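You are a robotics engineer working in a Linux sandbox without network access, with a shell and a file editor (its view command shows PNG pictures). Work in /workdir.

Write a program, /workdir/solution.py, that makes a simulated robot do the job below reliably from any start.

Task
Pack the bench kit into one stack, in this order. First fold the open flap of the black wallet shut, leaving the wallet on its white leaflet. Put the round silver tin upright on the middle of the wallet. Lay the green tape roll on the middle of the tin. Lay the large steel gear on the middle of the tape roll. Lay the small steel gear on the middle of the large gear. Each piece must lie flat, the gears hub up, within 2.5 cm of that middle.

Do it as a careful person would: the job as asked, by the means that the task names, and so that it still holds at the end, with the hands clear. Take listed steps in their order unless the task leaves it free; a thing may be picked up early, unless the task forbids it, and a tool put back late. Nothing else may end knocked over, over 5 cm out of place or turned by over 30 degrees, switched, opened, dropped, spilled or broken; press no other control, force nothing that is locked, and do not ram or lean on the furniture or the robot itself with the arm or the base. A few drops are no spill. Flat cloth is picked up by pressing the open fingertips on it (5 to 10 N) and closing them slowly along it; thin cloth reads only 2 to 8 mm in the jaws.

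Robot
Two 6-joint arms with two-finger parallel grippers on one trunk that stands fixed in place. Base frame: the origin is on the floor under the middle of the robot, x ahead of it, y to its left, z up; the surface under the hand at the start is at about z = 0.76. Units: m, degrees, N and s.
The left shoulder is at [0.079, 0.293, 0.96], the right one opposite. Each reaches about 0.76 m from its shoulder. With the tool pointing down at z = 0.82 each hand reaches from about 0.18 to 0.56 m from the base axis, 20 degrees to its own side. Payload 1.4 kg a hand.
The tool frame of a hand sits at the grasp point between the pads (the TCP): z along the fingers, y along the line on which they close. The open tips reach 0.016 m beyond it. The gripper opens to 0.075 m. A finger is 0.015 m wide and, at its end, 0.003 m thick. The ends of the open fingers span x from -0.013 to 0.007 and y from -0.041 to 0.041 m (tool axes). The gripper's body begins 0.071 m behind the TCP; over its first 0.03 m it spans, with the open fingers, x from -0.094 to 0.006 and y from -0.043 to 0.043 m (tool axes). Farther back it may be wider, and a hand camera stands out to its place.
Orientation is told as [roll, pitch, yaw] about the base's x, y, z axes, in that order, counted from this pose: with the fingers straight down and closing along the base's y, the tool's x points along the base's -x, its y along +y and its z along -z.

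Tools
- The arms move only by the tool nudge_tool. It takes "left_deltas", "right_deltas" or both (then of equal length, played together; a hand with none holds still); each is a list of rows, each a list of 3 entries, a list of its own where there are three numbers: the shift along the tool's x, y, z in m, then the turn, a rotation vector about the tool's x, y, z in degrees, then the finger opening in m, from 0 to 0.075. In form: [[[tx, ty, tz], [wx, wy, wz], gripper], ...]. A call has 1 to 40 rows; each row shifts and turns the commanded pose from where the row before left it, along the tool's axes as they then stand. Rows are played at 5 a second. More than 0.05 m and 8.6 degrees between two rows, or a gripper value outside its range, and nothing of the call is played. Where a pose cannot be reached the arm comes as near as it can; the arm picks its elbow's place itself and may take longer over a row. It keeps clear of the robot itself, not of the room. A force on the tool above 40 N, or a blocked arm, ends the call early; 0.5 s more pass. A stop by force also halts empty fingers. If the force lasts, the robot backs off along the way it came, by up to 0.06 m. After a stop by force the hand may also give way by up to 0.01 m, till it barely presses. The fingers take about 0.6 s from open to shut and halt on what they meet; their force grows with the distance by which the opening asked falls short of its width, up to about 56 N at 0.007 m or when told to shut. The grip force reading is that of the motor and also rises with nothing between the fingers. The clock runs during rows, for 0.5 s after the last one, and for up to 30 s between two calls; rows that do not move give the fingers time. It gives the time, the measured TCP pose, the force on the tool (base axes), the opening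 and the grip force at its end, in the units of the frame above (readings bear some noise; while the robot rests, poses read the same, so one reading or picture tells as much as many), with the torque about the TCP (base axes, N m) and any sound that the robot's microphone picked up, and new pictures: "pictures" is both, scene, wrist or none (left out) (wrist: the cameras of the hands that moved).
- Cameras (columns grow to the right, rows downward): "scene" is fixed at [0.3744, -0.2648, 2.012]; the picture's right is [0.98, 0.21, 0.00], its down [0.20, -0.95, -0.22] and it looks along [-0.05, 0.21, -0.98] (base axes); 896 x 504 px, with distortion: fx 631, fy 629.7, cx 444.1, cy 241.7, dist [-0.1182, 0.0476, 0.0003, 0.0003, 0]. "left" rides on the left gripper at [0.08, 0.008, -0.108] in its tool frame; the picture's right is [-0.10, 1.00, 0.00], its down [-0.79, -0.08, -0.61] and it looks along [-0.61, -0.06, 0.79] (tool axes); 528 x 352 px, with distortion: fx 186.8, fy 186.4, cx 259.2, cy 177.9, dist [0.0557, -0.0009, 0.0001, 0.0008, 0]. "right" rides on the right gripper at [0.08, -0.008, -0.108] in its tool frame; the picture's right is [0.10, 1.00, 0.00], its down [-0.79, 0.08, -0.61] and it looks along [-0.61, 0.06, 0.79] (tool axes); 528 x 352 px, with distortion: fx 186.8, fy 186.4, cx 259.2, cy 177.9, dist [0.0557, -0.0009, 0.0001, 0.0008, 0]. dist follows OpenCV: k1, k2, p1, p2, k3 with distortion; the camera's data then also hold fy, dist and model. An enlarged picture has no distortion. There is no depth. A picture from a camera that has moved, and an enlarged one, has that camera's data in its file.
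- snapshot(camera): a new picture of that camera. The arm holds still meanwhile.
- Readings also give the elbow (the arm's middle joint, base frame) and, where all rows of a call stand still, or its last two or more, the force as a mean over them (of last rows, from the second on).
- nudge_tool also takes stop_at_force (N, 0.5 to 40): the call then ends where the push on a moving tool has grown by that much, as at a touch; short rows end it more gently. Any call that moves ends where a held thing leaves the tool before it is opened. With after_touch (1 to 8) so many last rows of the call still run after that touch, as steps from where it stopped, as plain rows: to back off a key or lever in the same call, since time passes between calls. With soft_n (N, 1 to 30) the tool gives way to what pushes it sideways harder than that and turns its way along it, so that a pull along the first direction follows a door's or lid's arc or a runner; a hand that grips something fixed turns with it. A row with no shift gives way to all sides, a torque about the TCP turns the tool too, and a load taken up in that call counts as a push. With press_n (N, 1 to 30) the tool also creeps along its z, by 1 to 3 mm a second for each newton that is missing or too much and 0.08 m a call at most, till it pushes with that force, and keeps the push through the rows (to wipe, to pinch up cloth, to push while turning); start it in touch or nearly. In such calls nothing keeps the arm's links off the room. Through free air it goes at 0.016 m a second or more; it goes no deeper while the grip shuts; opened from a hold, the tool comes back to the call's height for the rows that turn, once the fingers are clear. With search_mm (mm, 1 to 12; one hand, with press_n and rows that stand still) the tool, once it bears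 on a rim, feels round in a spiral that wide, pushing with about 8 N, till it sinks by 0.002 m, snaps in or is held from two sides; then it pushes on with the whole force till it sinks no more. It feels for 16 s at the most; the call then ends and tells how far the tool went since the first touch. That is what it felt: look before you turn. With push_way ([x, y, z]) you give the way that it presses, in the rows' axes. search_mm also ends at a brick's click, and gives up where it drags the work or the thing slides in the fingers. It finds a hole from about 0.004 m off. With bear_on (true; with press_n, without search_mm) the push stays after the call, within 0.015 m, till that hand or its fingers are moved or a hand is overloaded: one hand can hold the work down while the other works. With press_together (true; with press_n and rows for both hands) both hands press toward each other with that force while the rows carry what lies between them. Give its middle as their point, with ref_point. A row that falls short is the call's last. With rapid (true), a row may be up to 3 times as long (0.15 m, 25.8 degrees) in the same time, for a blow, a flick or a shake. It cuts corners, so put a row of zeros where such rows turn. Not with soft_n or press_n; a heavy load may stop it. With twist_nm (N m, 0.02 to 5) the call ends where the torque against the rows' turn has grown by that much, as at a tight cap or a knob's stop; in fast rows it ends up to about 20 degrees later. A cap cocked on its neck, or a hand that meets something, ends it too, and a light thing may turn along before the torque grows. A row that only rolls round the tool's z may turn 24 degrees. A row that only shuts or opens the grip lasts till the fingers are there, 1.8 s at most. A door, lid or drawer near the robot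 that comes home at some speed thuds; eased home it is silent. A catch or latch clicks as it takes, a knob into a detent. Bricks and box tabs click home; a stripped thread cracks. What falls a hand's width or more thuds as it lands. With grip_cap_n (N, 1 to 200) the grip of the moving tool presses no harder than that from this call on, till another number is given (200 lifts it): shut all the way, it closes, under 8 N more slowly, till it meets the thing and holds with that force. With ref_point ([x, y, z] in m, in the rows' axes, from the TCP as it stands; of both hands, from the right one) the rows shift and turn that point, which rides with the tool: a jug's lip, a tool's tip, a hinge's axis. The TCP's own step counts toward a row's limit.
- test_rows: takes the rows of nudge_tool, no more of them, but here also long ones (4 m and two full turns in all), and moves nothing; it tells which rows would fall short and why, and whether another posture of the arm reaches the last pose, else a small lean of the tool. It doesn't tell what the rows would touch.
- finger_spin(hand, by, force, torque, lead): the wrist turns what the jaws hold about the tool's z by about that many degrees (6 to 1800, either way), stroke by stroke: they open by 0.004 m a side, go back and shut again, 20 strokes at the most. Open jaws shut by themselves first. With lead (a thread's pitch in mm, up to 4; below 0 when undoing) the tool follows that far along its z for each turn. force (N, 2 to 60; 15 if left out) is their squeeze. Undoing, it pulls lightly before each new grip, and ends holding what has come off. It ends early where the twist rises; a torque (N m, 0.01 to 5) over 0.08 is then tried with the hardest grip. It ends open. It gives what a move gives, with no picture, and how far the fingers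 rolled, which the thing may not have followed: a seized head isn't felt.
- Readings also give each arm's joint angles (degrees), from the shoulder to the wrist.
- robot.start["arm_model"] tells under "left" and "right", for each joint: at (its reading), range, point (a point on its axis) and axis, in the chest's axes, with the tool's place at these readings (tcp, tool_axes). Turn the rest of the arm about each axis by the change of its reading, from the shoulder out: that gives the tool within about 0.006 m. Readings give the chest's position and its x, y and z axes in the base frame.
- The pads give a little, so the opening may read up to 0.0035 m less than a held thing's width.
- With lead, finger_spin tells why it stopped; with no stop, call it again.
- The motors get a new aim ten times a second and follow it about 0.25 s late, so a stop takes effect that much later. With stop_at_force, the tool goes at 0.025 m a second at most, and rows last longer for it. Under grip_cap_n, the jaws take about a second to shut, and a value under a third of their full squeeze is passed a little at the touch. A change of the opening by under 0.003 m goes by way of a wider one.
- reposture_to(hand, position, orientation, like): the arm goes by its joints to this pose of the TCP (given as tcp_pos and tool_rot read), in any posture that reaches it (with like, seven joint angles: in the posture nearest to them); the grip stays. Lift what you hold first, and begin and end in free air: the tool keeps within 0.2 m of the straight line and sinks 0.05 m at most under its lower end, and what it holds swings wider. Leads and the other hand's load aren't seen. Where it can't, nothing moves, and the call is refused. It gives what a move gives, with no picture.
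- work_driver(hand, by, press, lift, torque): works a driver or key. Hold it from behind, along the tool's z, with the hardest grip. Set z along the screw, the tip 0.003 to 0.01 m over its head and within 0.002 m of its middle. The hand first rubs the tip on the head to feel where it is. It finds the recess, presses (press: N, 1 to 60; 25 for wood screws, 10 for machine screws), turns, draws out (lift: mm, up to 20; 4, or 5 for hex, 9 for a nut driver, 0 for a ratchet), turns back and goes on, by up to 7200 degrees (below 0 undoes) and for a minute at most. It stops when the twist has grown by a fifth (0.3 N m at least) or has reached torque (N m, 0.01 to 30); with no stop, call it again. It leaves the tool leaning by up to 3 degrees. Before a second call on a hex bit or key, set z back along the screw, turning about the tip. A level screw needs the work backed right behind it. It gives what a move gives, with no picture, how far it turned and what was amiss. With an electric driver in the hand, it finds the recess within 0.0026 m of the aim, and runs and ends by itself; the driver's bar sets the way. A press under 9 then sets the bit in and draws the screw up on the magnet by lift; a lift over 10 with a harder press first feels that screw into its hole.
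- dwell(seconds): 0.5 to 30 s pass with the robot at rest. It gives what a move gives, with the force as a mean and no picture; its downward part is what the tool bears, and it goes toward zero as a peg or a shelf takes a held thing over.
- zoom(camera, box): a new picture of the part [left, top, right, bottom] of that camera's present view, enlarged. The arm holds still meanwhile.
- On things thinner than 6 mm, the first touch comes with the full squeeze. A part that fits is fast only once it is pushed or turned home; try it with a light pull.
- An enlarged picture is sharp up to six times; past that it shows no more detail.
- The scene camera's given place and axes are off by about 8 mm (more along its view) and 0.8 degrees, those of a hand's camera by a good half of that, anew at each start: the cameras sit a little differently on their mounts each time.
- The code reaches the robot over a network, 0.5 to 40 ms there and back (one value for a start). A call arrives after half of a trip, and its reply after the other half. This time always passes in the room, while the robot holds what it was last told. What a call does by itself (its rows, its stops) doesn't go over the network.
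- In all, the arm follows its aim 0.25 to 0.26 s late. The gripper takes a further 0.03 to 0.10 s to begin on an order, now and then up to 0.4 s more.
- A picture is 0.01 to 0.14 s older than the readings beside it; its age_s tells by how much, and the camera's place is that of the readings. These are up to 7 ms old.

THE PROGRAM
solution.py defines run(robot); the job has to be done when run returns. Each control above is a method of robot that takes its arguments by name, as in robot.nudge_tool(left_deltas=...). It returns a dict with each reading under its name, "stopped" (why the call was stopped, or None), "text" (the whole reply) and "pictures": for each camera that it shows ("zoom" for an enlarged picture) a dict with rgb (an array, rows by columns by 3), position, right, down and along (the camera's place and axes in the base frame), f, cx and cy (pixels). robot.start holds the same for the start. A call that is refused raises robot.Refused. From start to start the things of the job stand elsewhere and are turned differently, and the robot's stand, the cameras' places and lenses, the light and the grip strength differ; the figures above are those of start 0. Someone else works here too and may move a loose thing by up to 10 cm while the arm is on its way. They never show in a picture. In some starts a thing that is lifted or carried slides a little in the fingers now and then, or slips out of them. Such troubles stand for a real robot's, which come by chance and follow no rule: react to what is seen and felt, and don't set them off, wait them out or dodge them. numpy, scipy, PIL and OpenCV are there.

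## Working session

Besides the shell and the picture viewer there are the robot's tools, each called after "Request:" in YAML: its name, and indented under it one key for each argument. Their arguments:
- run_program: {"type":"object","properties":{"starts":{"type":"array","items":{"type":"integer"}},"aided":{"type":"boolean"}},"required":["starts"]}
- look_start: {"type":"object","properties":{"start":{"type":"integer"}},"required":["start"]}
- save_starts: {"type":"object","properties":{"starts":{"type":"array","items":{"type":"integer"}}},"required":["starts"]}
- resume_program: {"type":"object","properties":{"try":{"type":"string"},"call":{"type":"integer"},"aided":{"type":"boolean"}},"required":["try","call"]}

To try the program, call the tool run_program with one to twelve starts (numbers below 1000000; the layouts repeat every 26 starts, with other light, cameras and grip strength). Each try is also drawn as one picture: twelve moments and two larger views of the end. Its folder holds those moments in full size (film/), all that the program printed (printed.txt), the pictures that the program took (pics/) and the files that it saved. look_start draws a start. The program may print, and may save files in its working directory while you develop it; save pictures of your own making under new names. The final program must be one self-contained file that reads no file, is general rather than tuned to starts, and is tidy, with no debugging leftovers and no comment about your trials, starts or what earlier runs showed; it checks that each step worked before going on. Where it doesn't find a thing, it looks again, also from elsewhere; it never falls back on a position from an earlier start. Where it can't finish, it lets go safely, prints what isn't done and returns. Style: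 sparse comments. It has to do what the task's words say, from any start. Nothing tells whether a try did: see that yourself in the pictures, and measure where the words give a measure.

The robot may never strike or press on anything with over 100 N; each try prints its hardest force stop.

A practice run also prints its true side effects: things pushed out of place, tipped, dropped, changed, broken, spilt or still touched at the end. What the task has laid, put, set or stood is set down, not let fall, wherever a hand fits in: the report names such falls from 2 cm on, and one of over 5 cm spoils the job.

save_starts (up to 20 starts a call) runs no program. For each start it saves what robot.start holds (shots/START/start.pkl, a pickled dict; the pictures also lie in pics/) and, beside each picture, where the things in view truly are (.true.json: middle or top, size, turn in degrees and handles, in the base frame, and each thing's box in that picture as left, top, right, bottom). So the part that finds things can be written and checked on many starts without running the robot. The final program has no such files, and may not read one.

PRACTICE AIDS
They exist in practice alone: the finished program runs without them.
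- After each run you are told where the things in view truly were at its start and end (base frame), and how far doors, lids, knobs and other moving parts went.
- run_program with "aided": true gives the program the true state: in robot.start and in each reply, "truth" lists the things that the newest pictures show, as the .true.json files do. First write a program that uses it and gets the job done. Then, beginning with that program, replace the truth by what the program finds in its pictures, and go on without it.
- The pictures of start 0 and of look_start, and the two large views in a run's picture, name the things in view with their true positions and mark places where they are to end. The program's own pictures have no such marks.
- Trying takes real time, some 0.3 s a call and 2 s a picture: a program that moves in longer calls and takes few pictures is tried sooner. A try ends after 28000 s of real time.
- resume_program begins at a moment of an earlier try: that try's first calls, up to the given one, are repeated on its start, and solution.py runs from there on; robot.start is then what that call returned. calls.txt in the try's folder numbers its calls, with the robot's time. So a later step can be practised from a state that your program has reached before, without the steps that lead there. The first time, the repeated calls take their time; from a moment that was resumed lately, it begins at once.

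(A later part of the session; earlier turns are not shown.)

Request:
run_program:
  starts: [142,143,144,145,146,147,148,149,150,151,152,153]

```text
start 142: the program ran to its end; ended at 364 s after 228 calls; force stops 0; side effects: none; picture: runs/038_start142/film.png
truly, at the start (base frame, m): wallet flap middle [0.551, -0.061, 0.792], turned to 149.2 degrees (shut 0.0, open 175.0); grease tin middle [0.43, 0.2, 0.773], turned -90.0 degrees; wallet middle [0.476, 0.01, 0.767], turned -43.0 degrees; insulating tape middle [0.309, -0.055, 0.769], turned -5.0 degrees; grease tin lid middle [0.43, 0.2, 0.784], turned -90.0 degrees; large spur gear middle [0.49, -0.277, 0.768], turned -141.0 degrees; small spur gear middle [0.34, 0.207, 0.768], turned -162.0 degrees; parts leaflet middle [0.484, 0.023, 0.762], its own corners [[0.375, 0.028, 0.76], [0.382, 0.018, 0.761], [0.496, 0.124, 0.763], [0.49, 0.133, 0.76]], 52% lying open; pinion middle [0.593, 0.221, 0.79], turned to -0.0 degrees (shut 0.0, open 360.0); tester power key middle [0.564, -0.2, 0.814], slid to -0.0 (shut 0.0, open 0.002); motor lead middle [0.567, 0.256, 0.766]; brass-pinion round stepper motor middle [0.592, 0.223, 0.771], turned -146.0 degrees; five-way motor plug middle [0.562, 0.284, 0.764], turned -13.0 degrees; tester run key middle [0.564, -0.231, 0.814], slid to -0.0 (shut 0.0, open 0.002); hollow-ended pulley middle [0.588, 0.299, 0.79], turned to 0.0 degrees (shut 0.0, open 360.0); tester ohm key middle [0.564, -0.262, 0.814], slid to -0.0 (shut 0.0, open 0.002)
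truly, at the end (base frame, m): wallet flap middle [0.487, -0.004, 0.775], turned to -0.0 degrees (shut 0.0, open 175.0); grease tin middle [0.481, 0.002, 0.792], turned -125.0 degrees; wallet middle [0.487, -0.004, 0.765], turned -44.0 degrees; insulating tape middle [0.483, 0.005, 0.817], turned 4.0 degrees; grease tin lid middle [0.481, 0.002, 0.803], turned -125.0 degrees; large spur gear middle [0.482, 0.006, 0.834], turned -121.0 degrees; small spur gear middle [0.481, 0.007, 0.85], turned -178.0 degrees; measuring jug middle [0.39, -0.48, 0.858], turned -90.0 degrees; ultrasonic bath timer knob middle [0.546, -0.474, 0.792], turned to 0.0 degrees (shut 0.0, open 270.0)
truly, parts that move: wallet flap turns from 0 (shut) to 175 (open) degrees: 149.2 at the start, -0 to 149.2 on the way, -0 at the end; pinion turns from 0 (shut) to 360 (open) degrees: -0 at the start, -0 to -0 on the way, -0 at the end; tester power key slides from 0 (shut) to 2 (open) mm: -0 at the start, -0 to -0 on the way, -0 at the end; tester run key slides from 0 (shut) to 2 (open) mm: -0 at the start, -0 to -0 on the way, -0 at the end; hollow-ended pulley turns from 0 (shut) to 360 (open) degrees: 0 at the start, 0 to 0 on the way, 0 at the end; tester ohm key slides from 0 (shut) to 2 (open) mm: -0 at the start, -0 to -0 on the way, -0 at the end; ultrasonic bath power button slides from 0 (shut) to 2 (open) mm: -0 at the start, -0 to -0 on the way, -0 at the end; ultrasonic bath timer knob turns from 0 (shut) to 270 (open) degrees: 0 at the start, 0 to 0 on the way, 0 at the end

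start 143: the program ran to its end; ended at 424 s after 272 calls; force stops 0; side effects: none; picture: runs/038_start143/film.png
truly, at the start (base frame, m): wallet flap middle [0.545, 0.074, 0.791], turned to 150.2 degrees (shut 0.0, open 175.0); grease tin middle [0.43, 0.1, 0.773], turned -90.0 degrees; wallet middle [0.549, -0.03, 0.767], turned 92.0 degrees; insulating tape middle [0.497, -0.258, 0.769], turned -9.0 degrees; grease tin lid middle [0.43, 0.1, 0.784], turned -90.0 degrees; large spur gear middle [0.456, -0.368, 0.768], turned -77.0 degrees; small spur gear middle [0.434, -0.09, 0.768], turned 29.0 degrees; tester power key middle [0.564, -0.3, 0.814], slid to -0.0 (shut 0.0, open 0.002); tester run key middle [0.564, -0.331, 0.814], slid to -0.0 (shut 0.0, open 0.002); tester ohm key middle [0.564, -0.362, 0.814], slid to -0.0 (shut 0.0, open 0.002); tester speed dial middle [0.595, -0.31, 0.821], turned to 0.0 degrees (shut 0.0, open 120.0); parts leaflet middle [0.534, -0.034, 0.762], its own corners [[0.609, -0.113, 0.76], [0.61, -0.101, 0.761], [0.455, -0.098, 0.763], [0.453, -0.108, 0.76]], 52% lying open; tester direction knob middle [0.595, -0.358, 0.821], turned to 0.0 degrees (shut 0.0, open 60.0); stepper tester middle [0.6, -0.28, 0.786], turned -90.0 degrees; phase wire middle [0.567, 0.39, 0.765]; phase wire middle [0.567, 0.38, 0.767]
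truly, at the end (base frame, m): wallet flap middle [0.553, -0.033, 0.775], turned to -0.0 degrees (shut 0.0, open 175.0); wallet middle [0.553, -0.033, 0.766], turned 93.0 degrees; insulating tape middle [0.553, -0.045, 0.817], turned 12.0 degrees; grease tin lid middle [0.55, -0.044, 0.804], turned -97.0 degrees; large spur gear middle [0.553, -0.045, 0.835], turned 30.0 degrees; small spur gear middle [0.553, -0.047, 0.851], turned 27.0 degrees; measuring jug middle [0.394, -0.59, 0.858], turned -98.0 degrees; vice jaw middle [0.25, 0.99, 0.83], slid to 0.0 (shut 0.0, open 0.08); vice screw bar middle [0.175, 0.99, 0.806], turned to 0.0 degrees (shut 0.0, open 200.0); ultrasonic bath timer knob middle [0.545, -0.574, 0.792], turned to 0.0 degrees (shut 0.0, open 270.0)
truly, parts that move: wallet flap turns from 0 (shut) to 175 (open) degrees: 150.2 at the start, -0 to 151.1 on the way, -0 at the end; tester power key slides from 0 (shut) to 2 (open) mm: -0 at the start, -0 to -0 on the way, -0 at the end; tester run key slides from 0 (shut) to 2 (open) mm: -0 at the start, -0 to -0 on the way, -0 at the end; tester ohm key slides from 0 (shut) to 2 (open) mm: -0 at the start, -0 to -0 on the way, -0 at the end; tester speed dial turns from 0 (shut) to 120 (open) degrees: 0 at the start, 0 to 0 on the way, 0 at the end; tester direction knob turns from 0 (shut) to 60 (open) degrees: 0 at the start, 0 to 0 on the way, 0 at the end; vice jaw slides from 0 (shut) to 80 (open) mm: 0 at the start, 0 to 0 on the way, 0 at the end; ultrasonic bath timer knob turns from 0 (shut) to 270 (open) degrees: 0 at the start, 0 to 0 on the way, 0 at the end

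start 144: the program ran to its end; ended at 650 s after 423 calls; force stops 0; side effects: none; picture: runs/038_start144/film.png
truly, at the start (base frame, m): wallet flap middle [0.621, -0.026, 0.791], turned to 149.7 degrees (shut 0.0, open 175.0); grease tin middle [0.48, 0.1, 0.773], turned -90.0 degrees; wallet middle [0.541, -0.092, 0.767], turned 40.0 degrees; insulating tape middle [0.507, -0.338, 0.769], turned 28.0 degrees; grease tin lid middle [0.48, 0.1, 0.784], turned -90.0 degrees; large spur gear middle [0.433, -0.238, 0.768], turned 19.0 degrees; small spur gear middle [0.349, -0.118, 0.768], turned 70.0 degrees; tester power key middle [0.614, -0.3, 0.814], slid to -0.0 (shut 0.0, open 0.002); measuring jug middle [0.44, -0.58, 0.858], turned -90.0 degrees; parts leaflet middle [0.529, -0.082, 0.762], its own corners [[0.511, -0.19, 0.76], [0.521, -0.184, 0.761], [0.43, -0.058, 0.763], [0.421, -0.062, 0.76]], 52% lying open; tester run key middle [0.614, -0.331, 0.814], slid to -0.0 (shut 0.0, open 0.002); tester ohm key middle [0.614, -0.362, 0.814], slid to -0.0 (shut 0.0, open 0.002); tester speed dial middle [0.645, -0.31, 0.821], turned to 0.0 degrees (shut 0.0, open 120.0); tester direction knob middle [0.645, -0.358, 0.821], turned to 0.0 degrees (shut 0.0, open 60.0); stepper tester middle [0.65, -0.28, 0.786], turned -90.0 degrees; motor lead middle [0.617, 0.156, 0.766]
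truly, at the end (base frame, m): wallet flap middle [0.556, -0.08, 0.775], turned to -0.0 degrees (shut 0.0, open 175.0); grease tin middle [0.548, -0.085, 0.792], turned -112.0 degrees; wallet middle [0.556, -0.08, 0.765], turned 44.0 degrees; insulating tape middle [0.551, -0.084, 0.817], turned 54.0 degrees; grease tin lid middle [0.548, -0.085, 0.803], turned -112.0 degrees; large spur gear middle [0.553, -0.086, 0.834], turned 32.0 degrees; small spur gear middle [0.552, -0.086, 0.85], turned 75.0 degrees; measuring jug middle [0.44, -0.58, 0.858], turned -90.0 degrees; vice screw bar middle [0.225, 0.99, 0.806], turned to 0.0 degrees (shut 0.0, open 200.0); vice jaw middle [0.3, 0.99, 0.83], slid to 0.0 (shut 0.0, open 0.08)
truly, parts that move: wallet flap turns from 0 (shut) to 175 (open) degrees: 149.7 at the start, -0 to 149.9 on the way, -0 at the end; tester power key slides from 0 (shut) to 2 (open) mm: -0 at the start, -0 to -0 on the way, -0 at the end; tester run key slides from 0 (shut) to 2 (open) mm: -0 at the start, -0 to -0 on the way, -0 at the end; tester ohm key slides from 0 (shut) to 2 (open) mm: -0 at the start, -0 to -0 on the way, -0 at the end; tester speed dial turns from 0 (shut) to 120 (open) degrees: 0 at the start, 0 to 0 on the way, 0 at the end; tester direction knob turns from 0 (shut) to 60 (open) degrees: 0 at the start, 0 to 0 on the way, 0 at the end; vice screw bar turns from 0 (shut) to 200 (open) degrees: 0 at the start, 0 to 0 on the way, 0 at the end; vice jaw slides from 0 (shut) to 80 (open) mm: 0 at the start, 0 to 0 on the way, 0 at the end

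start 145: the program ran to its end; ended at 495 s after 334 calls; force stops 0; side effects: none; picture: runs/038_start145/film.png
truly, at the start (base frame, m): wallet flap middle [0.628, 0.097, 0.791], turned to 150.6 degrees (shut 0.0, open 175.0); grease tin middle [0.48, 0.2, 0.773], turned -90.0 degrees; wallet middle [0.602, -0.004, 0.767], turned 76.0 degrees; insulating tape middle [0.39, -0.2, 0.769], turned -79.0 degrees; grease tin lid middle [0.48, 0.2, 0.784], turned -90.0 degrees; large spur gear middle [0.514, -0.227, 0.768], turned 116.0 degrees; small spur gear middle [0.429, 0.008, 0.768], turned -84.0 degrees; parts leaflet middle [0.587, -0.003, 0.762], its own corners [[0.636, -0.1, 0.76], [0.641, -0.09, 0.76], [0.493, -0.042, 0.764], [0.488, -0.051, 0.76]], 52% lying open; motor lead middle [0.617, 0.256, 0.766]; pinion middle [0.643, 0.221, 0.79], turned to -0.0 degrees (shut 0.0, open 360.0); five-way motor plug middle [0.612, 0.284, 0.764], turned -13.0 degrees; brass-pinion round stepper motor middle [0.642, 0.222, 0.771], turned -146.0 degrees; hollow-ended pulley middle [0.638, 0.299, 0.79], turned to 0.0 degrees (shut 0.0, open 360.0); ferrite-lead round stepper motor middle [0.64, 0.299, 0.77], turned -91.0 degrees; tester power key middle [0.614, -0.2, 0.814], slid to -0.0 (shut 0.0, open 0.002); pinion middle [0.692, 0.209, 0.784], turned to -0.0 degrees (shut 0.0, open 360.0)
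truly, at the end (base frame, m): wallet flap middle [0.607, -0.01, 0.775], turned to -0.0 degrees (shut 0.0, open 175.0); wallet middle [0.607, -0.01, 0.765], turned 77.0 degrees; insulating tape middle [0.603, -0.021, 0.816], turned -70.0 degrees; grease tin lid middle [0.603, -0.022, 0.803], turned -125.0 degrees; large spur gear middle [0.604, -0.022, 0.834], turned 134.0 degrees; small spur gear middle [0.602, -0.023, 0.85], turned -98.0 degrees; measuring jug middle [0.44, -0.48, 0.858], turned -90.0 degrees
truly, parts that move: wallet flap turns from 0 (shut) to 175 (open) degrees: 150.6 at the start, -0 to 151 on the way, -0 at the end; pinion turns from 0 (shut) to 360 (open) degrees: -0 at the start, -0 to -0 on the way, -0 at the end; hollow-ended pulley turns from 0 (shut) to 360 (open) degrees: 0 at the start, 0 to 0 on the way, 0 at the end; tester power key slides from 0 (shut) to 2 (open) mm: -0 at the start, -0 to -0 on the way, -0 at the end; pinion turns from 0 (shut) to 360 (open) degrees: -0 at the start, -0 to -0 on the way, -0 at the end; end-stop lever turns from 0 (shut) to 8 (open) degrees: -0 at the start, -0 to -0 on the way, -0 at the end; tester speed dial turns from 0 (shut) to 120 (open) degrees: 0 at the start, 0 to 0 on the way, 0 at the end; tester run key slides from 0 (shut) to 2 (open) mm: -0 at the start, -0 to -0 on the way, -0 at the end

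start 146: the program ran to its end; ended at 503 s after 305 calls; force stops 0; side effects: none; picture: runs/038_start146/film.png
truly, at the start (base frame, m): wallet flap middle [0.62, -0.057, 0.791], turned to 149.8 degrees (shut 0.0, open 175.0); grease tin middle [0.43, 0.2, 0.773], turned -90.0 degrees; wallet middle [0.565, 0.031, 0.767], turned -58.0 degrees; insulating tape middle [0.314, -0.04, 0.769], turned -133.0 degrees; grease tin lid middle [0.43, 0.2, 0.784], turned -90.0 degrees; large spur gear middle [0.411, -0.207, 0.768], turned -150.0 degrees; small spur gear middle [0.399, -0.038, 0.768], turned -75.0 degrees; tester power key middle [0.564, -0.2, 0.814], slid to -0.0 (shut 0.0, open 0.002); tester run key middle [0.564, -0.231, 0.814], slid to -0.0 (shut 0.0, open 0.002); tester ohm key middle [0.564, -0.262, 0.814], slid to -0.0 (shut 0.0, open 0.002); tester speed dial middle [0.595, -0.21, 0.821], turned to 0.0 degrees (shut 0.0, open 120.0); tester direction knob middle [0.595, -0.258, 0.821], turned to 0.0 degrees (shut 0.0, open 60.0); stepper tester middle [0.6, -0.18, 0.786], turned -90.0 degrees; measuring jug middle [0.39, -0.48, 0.858], turned -90.0 degrees; parts leaflet middle [0.576, 0.041, 0.762], its own corners [[0.472, 0.074, 0.76], [0.477, 0.063, 0.76], [0.613, 0.136, 0.764], [0.611, 0.146, 0.76]], 52% lying open; pinion middle [0.593, 0.221, 0.79], turned to -0.0 degrees (shut 0.0, open 360.0)
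truly, at the end (base frame, m): wallet flap middle [0.559, 0.031, 0.775], turned to -0.0 degrees (shut 0.0, open 175.0); wallet middle [0.559, 0.031, 0.765], turned -70.0 degrees; insulating tape middle [0.562, 0.036, 0.817], turned -127.0 degrees; grease tin lid middle [0.559, 0.036, 0.803], turned -110.0 degrees; large spur gear middle [0.563, 0.038, 0.834], turned -138.0 degrees; small spur gear middle [0.563, 0.039, 0.85], turned -59.0 degrees; measuring jug middle [0.39, -0.48, 0.858], turned -90.0 degrees
truly, parts that move: wallet flap turns from 0 (shut) to 175 (open) degrees: 149.8 at the start, -0 to 150 on the way, -0 at the end; tester power key slides from 0 (shut) to 2 (open) mm: -0 at the start, -0 to -0 on the way, -0 at the end; tester run key slides from 0 (shut) to 2 (open) mm: -0 at the start, -0 to -0 on the way, -0 at the end; tester ohm key slides from 0 (shut) to 2 (open) mm: -0 at the start, -0 to -0 on the way, -0 at the end; tester speed dial turns from 0 (shut) to 120 (open) degrees: 0 at the start, 0 to 0 on the way, 0 at the end; tester direction knob turns from 0 (shut) to 60 (open) degrees: 0 at the start, 0 to 0 on the way, 0 at the end; pinion turns from 0 (shut) to 360 (open) degrees: -0 at the start, -0 to -0 on the way, -0 at the end; ultrasonic bath timer knob turns from 0 (shut) to 270 (open) degrees: 0 at the start, 0 to 0 on the way, 0 at the end

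start 147: the program ran to its end; ended at 512 s after 322 calls; force stops 0; side effects: none; picture: runs/038_start147/film.png
truly, at the start (base frame, m): wallet flap middle [0.705, 0.08, 0.791], turned to 150.6 degrees (shut 0.0, open 175.0); grease tin middle [0.48, 0.2, 0.773], turned -90.0 degrees; wallet middle [0.601, 0.08, 0.767], turned 0.0 degrees; insulating tape middle [0.424, -0.013, 0.769], turned -135.0 degrees; grease tin lid middle [0.48, 0.2, 0.784], turned -90.0 degrees; large spur gear middle [0.465, -0.206, 0.768], turned -170.0 degrees; small spur gear middle [0.49, 0.076, 0.768], turned 28.0 degrees; tester power key middle [0.614, -0.2, 0.814], slid to -0.0 (shut 0.0, open 0.002); tester run key middle [0.614, -0.231, 0.814], slid to -0.0 (shut 0.0, open 0.002); tester ohm key middle [0.614, -0.262, 0.814], slid to -0.0 (shut 0.0, open 0.002); tester speed dial middle [0.645, -0.21, 0.821], turned to 0.0 degrees (shut 0.0, open 120.0); parts leaflet middle [0.598, 0.095, 0.762], its own corners [[0.515, 0.024, 0.76], [0.527, 0.021, 0.761], [0.538, 0.176, 0.763], [0.528, 0.179, 0.76]], 52% lying open; tester direction knob middle [0.645, -0.258, 0.821], turned to 0.0 degrees (shut 0.0, open 60.0); stepper tester middle [0.65, -0.18, 0.786], turned -90.0 degrees; measuring jug middle [0.44, -0.48, 0.858], turned -90.0 degrees; motor lead middle [0.617, 0.256, 0.766]
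truly, at the end (base frame, m): wallet flap middle [0.601, 0.069, 0.775], turned to -0.0 degrees (shut 0.0, open 175.0); grease tin middle [0.596, 0.068, 0.792], turned -117.0 degrees; wallet middle [0.601, 0.069, 0.765], turned 0.0 degrees; insulating tape middle [0.598, 0.067, 0.817], turned -119.0 degrees; grease tin lid middle [0.596, 0.068, 0.803], turned -117.0 degrees; large spur gear middle [0.595, 0.067, 0.834], turned -142.0 degrees; small spur gear middle [0.594, 0.068, 0.85], turned 33.0 degrees; measuring jug middle [0.44, -0.48, 0.858], turned -90.0 degrees
truly, parts that move: wallet flap turns from 0 (shut) to 175 (open) degrees: 150.6 at the start, -0 to 150.6 on the way, -0 at the end; tester power key slides from 0 (shut) to 2 (open) mm: -0 at the start, -0 to -0 on the way, -0 at the end; tester run key slides from 0 (shut) to 2 (open) mm: -0 at the start, -0 to -0 on the way, -0 at the end; tester ohm key slides from 0 (shut) to 2 (open) mm: -0 at the start, -0 to -0 on the way, -0 at the end; tester speed dial turns from 0 (shut) to 120 (open) degrees: 0 at the start, 0 to 0 on the way, 0 at the end; tester direction knob turns from 0 (shut) to 60 (open) degrees: 0 at the start, 0 to 0 on the way, 0 at the end; pinion turns from 0 (shut) to 360 (open) degrees: -0 at the start, -0 to -0 on the way, -0 at the end; end-stop lever turns from 0 (shut) to 8 (open) degrees: -0 at the start, -0 to -0 on the way, -0 at the end

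start 148: the program ran to its end; ended at 412 s after 251 calls; force stops 0; side effects: none; picture: runs/038_start148/film.png
truly, at the start (base frame, m): wallet flap middle [0.575, -0.101, 0.79], turned to 150.9 degrees (shut 0.0, open 175.0); grease tin middle [0.43, 0.1, 0.773], turned -90.0 degrees; wallet middle [0.573, 0.004, 0.768], turned -89.0 degrees; insulating tape middle [0.323, -0.262, 0.769], turned -37.0 degrees; grease tin lid middle [0.43, 0.1, 0.784], turned -90.0 degrees; large spur gear middle [0.448, -0.121, 0.768], turned 32.0 degrees; small spur gear middle [0.328, -0.12, 0.768], turned -89.0 degrees; tester power key middle [0.564, -0.3, 0.814], slid to -0.0 (shut 0.0, open 0.002); tester run key middle [0.564, -0.331, 0.814], slid to -0.0 (shut 0.0, open 0.002); tester speed dial middle [0.595, -0.31, 0.821], turned to 0.0 degrees (shut 0.0, open 120.0); tester ohm key middle [0.564, -0.362, 0.814], slid to -0.0 (shut 0.0, open 0.002); tester direction knob middle [0.595, -0.358, 0.821], turned to 0.0 degrees (shut 0.0, open 60.0); stepper tester middle [0.6, -0.28, 0.786], turned -90.0 degrees; parts leaflet middle [0.587, 0.006, 0.762], its own corners [[0.512, 0.086, 0.76], [0.513, 0.076, 0.762], [0.669, 0.067, 0.761], [0.668, 0.08, 0.76]], 52% lying open; motor lead middle [0.567, 0.156, 0.766]; five-way motor plug middle [0.562, 0.184, 0.764], turned -13.0 degrees
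truly, at the end (base frame, m): wallet flap middle [0.571, 0.016, 0.775], turned to -0.0 degrees (shut 0.0, open 175.0); grease tin middle [0.576, 0.021, 0.792], turned -107.0 degrees; wallet middle [0.571, 0.016, 0.765], turned -94.0 degrees; insulating tape middle [0.576, 0.024, 0.817], turned -8.0 degrees; grease tin lid middle [0.576, 0.022, 0.803], turned -107.0 degrees; large spur gear middle [0.578, 0.026, 0.834], turned 51.0 degrees; small spur gear middle [0.578, 0.028, 0.85], turned -60.0 degrees; measuring jug middle [0.39, -0.58, 0.858], turned -90.0 degrees; vice jaw middle [0.25, 0.99, 0.83], slid to 0.0 (shut 0.0, open 0.08)
truly, parts that move: wallet flap turns from 0 (shut) to 175 (open) degrees: 150.9 at the start, -0 to 150.9 on the way, -0 at the end; tester power key slides from 0 (shut) to 2 (open) mm: -0 at the start, -0 to -0 on the way, -0 at the end; tester run key slides from 0 (shut) to 2 (open) mm: -0 at the start, -0 to -0 on the way, -0 at the end; tester speed dial turns from 0 (shut) to 120 (open) degrees: 0 at the start, 0 to 0 on the way, 0 at the end; tester ohm key slides from 0 (shut) to 2 (open) mm: -0 at the start, -0 to -0 on the way, -0 at the end; tester direction knob turns from 0 (shut) to 60 (open) degrees: 0 at the start, 0 to 0 on the way, 0 at the end; pinion turns from 0 (shut) to 360 (open) degrees: -0 at the start, -0 to -0 on the way, -0 at the end; ultrasonic bath timer knob turns from 0 (shut) to 270 (open) degrees: 0 at the start, 0 to 0 on the way, 0 at the end

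start 149: the program ran to its end; ended at 430 s after 278 calls; force stops 0; side effects: none; picture: runs/038_start149/film.png
truly, at the start (base frame, m): wallet flap middle [0.692, 0.093, 0.791], turned to 150.4 degrees (shut 0.0, open 175.0); grease tin middle [0.48, 0.2, 0.773], turned -90.0 degrees; wallet middle [0.591, 0.069, 0.767], turned 13.0 degrees; insulating tape middle [0.446, -0.246, 0.769], turned -132.0 degrees; grease tin lid middle [0.48, 0.2, 0.784], turned -90.0 degrees; large spur gear middle [0.539, -0.174, 0.768], turned 158.0 degrees; small spur gear middle [0.458, 0.014, 0.768], turned 148.0 degrees; phase wire middle [0.617, 0.48, 0.767]; phase wire middle [0.617, 0.485, 0.766]; phase wire middle [0.617, 0.49, 0.765]; brushed motor middle [0.624, 0.419, 0.779], turned 91.0 degrees; tester power key middle [0.614, -0.2, 0.814], slid to -0.0 (shut 0.0, open 0.002); tester run key middle [0.614, -0.231, 0.814], slid to -0.0 (shut 0.0, open 0.002); brushless motor middle [0.655, 0.482, 0.775], turned 177.0 degrees; motor bell middle [0.656, 0.5, 0.774], turned to 0.1 degrees (shut 0.0, open 360.0); tester ohm key middle [0.614, -0.262, 0.814], slid to -0.0 (shut 0.0, open 0.002)
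truly, at the end (base frame, m): wallet flap middle [0.592, 0.062, 0.775], turned to -0.0 degrees (shut 0.0, open 175.0); wallet middle [0.592, 0.062, 0.765], turned 17.0 degrees; insulating tape middle [0.59, 0.066, 0.817], turned -44.0 degrees; grease tin lid middle [0.584, 0.061, 0.803], turned -96.0 degrees; large spur gear middle [0.592, 0.066, 0.834], turned -164.0 degrees; small spur gear middle [0.592, 0.069, 0.85], turned 164.0 degrees; measuring jug middle [0.44, -0.48, 0.858], turned -90.0 degrees
truly, parts that move: wallet flap turns from 0 (shut) to 175 (open) degrees: 150.4 at the start, -0 to 150.4 on the way, -0 at the end; tester power key slides from 0 (shut) to 2 (open) mm: -0 at the start, -0 to -0 on the way, -0 at the end; tester run key slides from 0 (shut) to 2 (open) mm: -0 at the start, -0 to -0 on the way, -0 at the end; motor bell turns from 0 (shut) to 360 (open) degrees: 0.1 at the start, 0.1 to 0.1 on the way, 0.1 at the end; tester ohm key slides from 0 (shut) to 2 (open) mm: -0 at the start, -0 to -0 on the way, -0 at the end; hollow-ended pulley turns from 0 (shut) to 360 (open) degrees: 0 at the start, 0 to 0 on the way, 0 at the end; pinion turns from 0 (shut) to 360 (open) degrees: -0 at the start, -0 to -0 on the way, -0 at the end; pinion turns from 0 (shut) to 360 (open) degrees: -0 at the start, -0 to -0 on the way, -0 at the end

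start 150: the program ran to its end; ended at 411 s after 269 calls; force stops 0; side effects: none; picture: runs/038_start150/film.png
truly, at the start (base frame, m): wallet flap middle [0.705, -0.002, 0.792], turned to 149.7 degrees (shut 0.0, open 175.0); grease tin middle [0.48, 0.2, 0.773], turned -90.0 degrees; wallet middle [0.61, 0.039, 0.767], turned -23.0 degrees; insulating tape middle [0.384, -0.125, 0.769], turned -99.0 degrees; grease tin lid middle [0.48, 0.2, 0.784], turned -90.0 degrees; large spur gear middle [0.534, -0.227, 0.768], turned -117.0 degrees; small spur gear middle [0.458, -0.028, 0.768], turned 103.0 degrees; tester power key middle [0.614, -0.2, 0.814], slid to -0.0 (shut 0.0, open 0.002); tester run key middle [0.614, -0.231, 0.814], slid to -0.0 (shut 0.0, open 0.002); parts leaflet middle [0.613, 0.054, 0.762], its own corners [[0.509, 0.021, 0.76], [0.519, 0.015, 0.761], [0.59, 0.153, 0.763], [0.581, 0.159, 0.76]], 52% lying open; tester ohm key middle [0.614, -0.262, 0.814], slid to -0.0 (shut 0.0, open 0.002); tester speed dial middle [0.645, -0.21, 0.821], turned to 0.0 degrees (shut 0.0, open 120.0); measuring jug middle [0.44, -0.48, 0.858], turned -90.0 degrees; pinion middle [0.643, 0.221, 0.79], turned to -0.0 degrees (shut 0.0, open 360.0); motor lead middle [0.617, 0.256, 0.766]; tester direction knob middle [0.645, -0.258, 0.821], turned to 0.0 degrees (shut 0.0, open 60.0)
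truly, at the end (base frame, m): wallet flap middle [0.619, 0.031, 0.775], turned to -0.0 degrees (shut 0.0, open 175.0); grease tin middle [0.61, 0.036, 0.792], turned -120.0 degrees; wallet middle [0.619, 0.031, 0.765], turned -27.0 degrees; insulating tape middle [0.613, 0.034, 0.817], turned -72.0 degrees; grease tin lid middle [0.61, 0.036, 0.803], turned -120.0 degrees; large spur gear middle [0.612, 0.035, 0.834], turned -94.0 degrees; small spur gear middle [0.61, 0.036, 0.85], turned 117.0 degrees; measuring jug middle [0.44, -0.48, 0.858], turned -90.0 degrees
truly, parts that move: wallet flap turns from 0 (shut) to 175 (open) degrees: 149.7 at the start, -0 to 149.7 on the way, -0 at the end; tester power key slides from 0 (shut) to 2 (open) mm: -0 at the start, -0 to -0 on the way, -0 at the end; tester run key slides from 0 (shut) to 2 (open) mm: -0 at the start, -0 to -0 on the way, -0 at the end; tester ohm key slides from 0 (shut) to 2 (open) mm: -0 at the start, -0 to -0 on the way, -0 at the end; tester speed dial turns from 0 (shut) to 120 (open) degrees: 0 at the start, 0 to 0 on the way, 0 at the end; pinion turns from 0 (shut) to 360 (open) degrees: -0 at the start, -0 to -0 on the way, -0 at the end; tester direction knob turns from 0 (shut) to 60 (open) degrees: 0 at the start, 0 to 0 on the way, 0 at the end; pinion turns from 0 (shut) to 360 (open) degrees: -0 at the start, -0 to -0 on the way, -0 at the end

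start 151: the program ran to its end; ended at 364 s after 237 calls; force stops 0; side effects: none; picture: runs/038_start151/film.png
truly, at the start (base frame, m): wallet flap middle [0.693, -0.034, 0.792], turned to 149.2 degrees (shut 0.0, open 175.0); grease tin middle [0.48, 0.1, 0.773], turned -90.0 degrees; wallet middle [0.601, -0.081, 0.767], turned 27.0 degrees; insulating tape middle [0.466, -0.142, 0.769], turned 41.0 degrees; grease tin lid middle [0.48, 0.1, 0.784], turned -90.0 degrees; large spur gear middle [0.415, -0.273, 0.768], turned 166.0 degrees; small spur gear middle [0.386, 0.048, 0.768], turned 120.0 degrees; tester power key middle [0.614, -0.3, 0.814], slid to -0.0 (shut 0.0, open 0.002); tester run key middle [0.614, -0.331, 0.814], slid to -0.0 (shut 0.0, open 0.002); parts leaflet middle [0.591, -0.069, 0.762], its own corners [[0.55, -0.17, 0.76], [0.562, -0.167, 0.761], [0.5, -0.024, 0.763], [0.49, -0.026, 0.76]], 52% lying open; tester ohm key middle [0.614, -0.362, 0.814], slid to -0.0 (shut 0.0, open 0.002); tester speed dial middle [0.645, -0.31, 0.821], turned to 0.0 degrees (shut 0.0, open 120.0); motor lead middle [0.617, 0.156, 0.766]; five-way motor plug middle [0.612, 0.184, 0.764], turned -13.0 degrees; pinion middle [0.643, 0.121, 0.79], turned to -0.0 degrees (shut 0.0, open 360.0); tester direction knob middle [0.645, -0.358, 0.821], turned to 0.0 degrees (shut 0.0, open 60.0)
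truly, at the end (base frame, m): wallet flap middle [0.602, -0.081, 0.775], turned to -0.0 degrees (shut 0.0, open 175.0); grease tin middle [0.596, -0.084, 0.792], turned -114.0 degrees; wallet middle [0.602, -0.081, 0.765], turned 33.0 degrees; insulating tape middle [0.597, -0.083, 0.817], turned 39.0 degrees; grease tin lid middle [0.596, -0.084, 0.803], turned -114.0 degrees; large spur gear middle [0.601, -0.081, 0.834], turned 166.0 degrees; small spur gear middle [0.6, -0.08, 0.85], turned 92.0 degrees; measuring jug middle [0.44, -0.58, 0.858], turned -90.0 degrees; vice screw bar middle [0.225, 0.99, 0.806], turned to 0.0 degrees (shut 0.0, open 200.0); vice jaw middle [0.3, 0.99, 0.83], slid to 0.0 (shut 0.0, open 0.08)
truly, parts that move: wallet flap turns from 0 (shut) to 175 (open) degrees: 149.2 at the start, -0 to 149.2 on the way, -0 at the end; tester power key slides from 0 (shut) to 2 (open) mm: -0 at the start, -0 to -0 on the way, -0 at the end; tester run key slides from 0 (shut) to 2 (open) mm: -0 at the start, -0 to -0 on the way, -0 at the end; tester ohm key slides from 0 (shut) to 2 (open) mm: -0 at the start, -0 to -0 on the way, -0 at the end; tester speed dial turns from 0 (shut) to 120 (open) degrees: 0 at the start, 0 to 0 on the way, 0 at the end; pinion turns from 0 (shut) to 360 (open) degrees: -0 at the start, -0 to -0 on the way, -0 at the end; tester direction knob turns from 0 (shut) to 60 (open) degrees: 0 at the start, 0 to 0 on the way, 0 at the end; vice screw bar turns from 0 (shut) to 200 (open) degrees: 0 at the start, 0 to 0 on the way, 0 at the end

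start 152: the program ran to its end; ended at 348 s after 222 calls; force stops 0; side effects: none; picture: runs/038_start152/film.png
truly, at the start (base frame, m): wallet flap middle [0.495, -0.142, 0.792], turned to 149.2 degrees (shut 0.0, open 175.0); grease tin middle [0.43, 0.15, 0.773], turned -90.0 degrees; wallet middle [0.474, -0.041, 0.767], turned -78.0 degrees; insulating tape middle [0.425, -0.276, 0.769], turned -137.0 degrees; grease tin lid middle [0.43, 0.15, 0.784], turned -90.0 degrees; large spur gear middle [0.387, -0.176, 0.768], turned 106.0 degrees; small spur gear middle [0.354, -0.041, 0.768], turned 121.0 degrees; parts leaflet middle [0.488, -0.035, 0.762], its own corners [[0.401, 0.031, 0.76], [0.402, 0.019, 0.761], [0.555, 0.041, 0.763], [0.556, 0.051, 0.76]], 52% lying open; measuring jug middle [0.39, -0.53, 0.858], turned -90.0 degrees; tester run key middle [0.564, -0.281, 0.814], slid to -0.0 (shut 0.0, open 0.002); tester power key middle [0.564, -0.25, 0.814], slid to -0.0 (shut 0.0, open 0.002); tester ohm key middle [0.564, -0.312, 0.814], slid to -0.0 (shut 0.0, open 0.002); tester speed dial middle [0.595, -0.26, 0.821], turned to 0.0 degrees (shut 0.0, open 120.0); tester direction knob middle [0.595, -0.308, 0.821], turned to 0.0 degrees (shut 0.0, open 60.0); pinion middle [0.593, 0.171, 0.79], turned to -0.0 degrees (shut 0.0, open 360.0); motor lead middle [0.567, 0.206, 0.766]
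truly, at the end (base frame, m): wallet flap middle [0.474, -0.034, 0.775], turned to -0.0 degrees (shut 0.0, open 175.0); wallet middle [0.474, -0.034, 0.765], turned -84.0 degrees; insulating tape middle [0.473, -0.028, 0.817], turned -106.0 degrees; grease tin lid middle [0.473, -0.028, 0.803], turned -104.0 degrees; large spur gear middle [0.473, -0.027, 0.834], turned 119.0 degrees; small spur gear middle [0.472, -0.028, 0.85], turned 115.0 degrees; measuring jug middle [0.39, -0.53, 0.858], turned -90.0 degrees; ultrasonic bath power button middle [0.552, -0.585, 0.786], slid to -0.0 (shut 0.0, open 0.002); ultrasonic bath timer knob middle [0.545, -0.524, 0.792], turned to 0.0 degrees (shut 0.0, open 270.0)
truly, parts that move: wallet flap turns from 0 (shut) to 175 (open) degrees: 149.2 at the start, -0 to 150.2 on the way, -0 at the end; tester run key slides from 0 (shut) to 2 (open) mm: -0 at the start, -0 to -0 on the way, -0 at the end; tester power key slides from 0 (shut) to 2 (open) mm: -0 at the start, -0 to -0 on the way, -0 at the end; tester ohm key slides from 0 (shut) to 2 (open) mm: -0 at the start, -0 to -0 on the way, -0 at the end; tester speed dial turns from 0 (shut) to 120 (open) degrees: 0 at the start, 0 to 0 on the way, 0 at the end; tester direction knob turns from 0 (shut) to 60 (open) degrees: 0 at the start, 0 to 0 on the way, 0 at the end; pinion turns from 0 (shut) to 360 (open) degrees: -0 at the start, -0 to -0 on the way, -0 at the end; hollow-ended pulley turns from 0 (shut) to 360 (open) degrees: 0 at the start, 0 to 0 on the way, 0 at the end

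start 153: the program ran to its end; ended at 439 s after 289 calls; force stops 0; side effects: none; picture: runs/038_start153/film.png
truly, at the start (base frame, m): wallet flap middle [0.615, 0.008, 0.792], turned to 149.7 degrees (shut 0.0, open 175.0); grease tin middle [0.48, 0.15, 0.773], turned -90.0 degrees; wallet middle [0.513, -0.012, 0.767], turned 11.0 degrees; insulating tape middle [0.402, -0.205, 0.769], turned 44.0 degrees; grease tin lid middle [0.48, 0.15, 0.784], turned -90.0 degrees; large spur gear middle [0.495, -0.247, 0.768], turned 105.0 degrees; small spur gear middle [0.354, 0.166, 0.768], turned 154.0 degrees; parts leaflet middle [0.507, 0.002, 0.762], its own corners [[0.44, -0.084, 0.76], [0.452, -0.084, 0.761], [0.432, 0.07, 0.763], [0.421, 0.071, 0.76]], 52% lying open; tester power key middle [0.614, -0.25, 0.814], slid to -0.0 (shut 0.0, open 0.002); motor lead middle [0.617, 0.206, 0.766]; five-way motor plug middle [0.612, 0.234, 0.764], turned -13.0 degrees; pinion middle [0.643, 0.171, 0.79], turned to -0.0 degrees (shut 0.0, open 360.0); tester run key middle [0.614, -0.281, 0.814], slid to -0.0 (shut 0.0, open 0.002); brass-pinion round stepper motor middle [0.642, 0.172, 0.771], turned -146.0 degrees; hollow-ended pulley middle [0.638, 0.249, 0.79], turned to 0.0 degrees (shut 0.0, open 360.0); tester ohm key middle [0.614, -0.312, 0.814], slid to -0.0 (shut 0.0, open 0.002)
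truly, at the end (base frame, m): wallet flap middle [0.513, -0.022, 0.775], turned to -0.0 degrees (shut 0.0, open 175.0); grease tin middle [0.507, -0.027, 0.792], turned -103.0 degrees; wallet middle [0.513, -0.022, 0.765], turned 17.0 degrees; insulating tape middle [0.512, -0.025, 0.817], turned 61.0 degrees; grease tin lid middle [0.507, -0.027, 0.803], turned -103.0 degrees; large spur gear middle [0.509, -0.027, 0.834], turned 131.0 degrees; small spur gear middle [0.506, -0.024, 0.85], turned 130.0 degrees; measuring jug middle [0.44, -0.53, 0.858], turned -90.0 degrees
truly, parts that move: wallet flap turns from 0 (shut) to 175 (open) degrees: 149.7 at the start, -0 to 152.2 on the way, -0 at the end; tester power key slides from 0 (shut) to 2 (open) mm: -0 at the start, -0 to -0 on the way, -0 at the end; pinion turns from 0 (shut) to 360 (open) degrees: -0 at the start, -0 to -0 on the way, -0 at the end; tester run key slides from 0 (shut) to 2 (open) mm: -0 at the start, -0 to -0 on the way, -0 at the end; hollow-ended pulley turns from 0 (shut) to 360 (open) degrees: 0 at the start, 0 to 0 on the way, 0 at the end; tester ohm key slides from 0 (shut) to 2 (open) mm: -0 at the start, -0 to -0 on the way, -0 at the end; pinion turns from 0 (shut) to 360 (open) degrees: -0 at the start, -0 to -0 on the way, -0 at the end; pinion turns from 0 (shut) to 360 (open) degrees: -0 at the start, -0 to -0 on the way, -0 at the end
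```

```bash
cd /workdir; for r in 142 143 144 145 146 147 148 149 150 151 152 153; do echo == $r; grep -E "FAILED|STOP|RELAY|PINCH|TEXT|Not done|Traceback" runs/038_start$r/log.txt | cut -c1-170; done; grep -E "PLAN|blocked|found" runs/038_start143/log.txt
```

```text
== 142
         TEXT heard: thud
== 143
         TEXT stopped in row 3 (right hand): the held thing left the tool; the commanded pose is now the measured one
STOP 301.2 0.0152
FAILED the right arm did not get through (stopped in row 3 (right hand): the held thing left the tool; the commanded pose is now the measured one)
FAILED the large gear has moved
== 144
         TEXT heard: thud
== 145
         TEXT heard: thud
FAILED the silver tin could not be lined up with the stack
== 146
FAILED the hand did not meet the wallet
         TEXT heard: thud
== 147
FAILED the flap is farther off than it seemed
         TEXT heard: thud
== 148
         TEXT heard: thud
FAILED the green tape roll has moved
== 149
         TEXT heard: thud
         TEXT stopped in row 8 (right hand): the held thing left the tool; the commanded pose is now the measured one
STOP 246.9 0.0258
FAILED the right arm did not get through (stopped in row 8 (right hand): the held thing left the tool; the commanded pose is now the measured one)
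         TEXT stopped in row 4 (right hand): the held thing left the tool; the commanded pose is now the measured one
STOP 330.1 0.0118
FAILED the right arm did not get through (stopped in row 4 (right hand): the held thing left the tool; the commanded pose is now the measured one)
== 150
FAILED the flap is farther off than it seemed
         TEXT heard: thud
== 151
         TEXT heard: thud
FAILED the large gear has moved
== 152
         TEXT heard: thud
== 153
FAILED something is in the way of the left hand
         TEXT stopped in row 4 (left hand): the held thing left the tool; the commanded pose is now the measured one
STOP 382.2 0.0011
FAILED the left arm did not get through (stopped in row 4 (left hand): the held thing left the tool; the commanded pose is now the measured one)
found silver tin [0.418 0.099 0.751] 0.952
PLAN silver tin left 0.0 39 39
found small gear [ 0.424 -0.095  0.76 ] 0.775
found green tape roll [ 0.492 -0.263  0.765] 0.953
PLAN green tape roll right 0.0 48 48
found large gear [ 0.452 -0.375  0.761] 0.49
PLAN large gear right 0.0 39 39
found large gear [ 0.447 -0.375  0.761] 0.699
PLAN large gear right 0.0 33 33
found large gear [ 0.422 -0.428  0.761] 0.675
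PLAN large gear right -60.0 33 33
found small gear [ 0.425 -0.095  0.76 ] 0.785
PLAN small gear right 0.0 30 30
```

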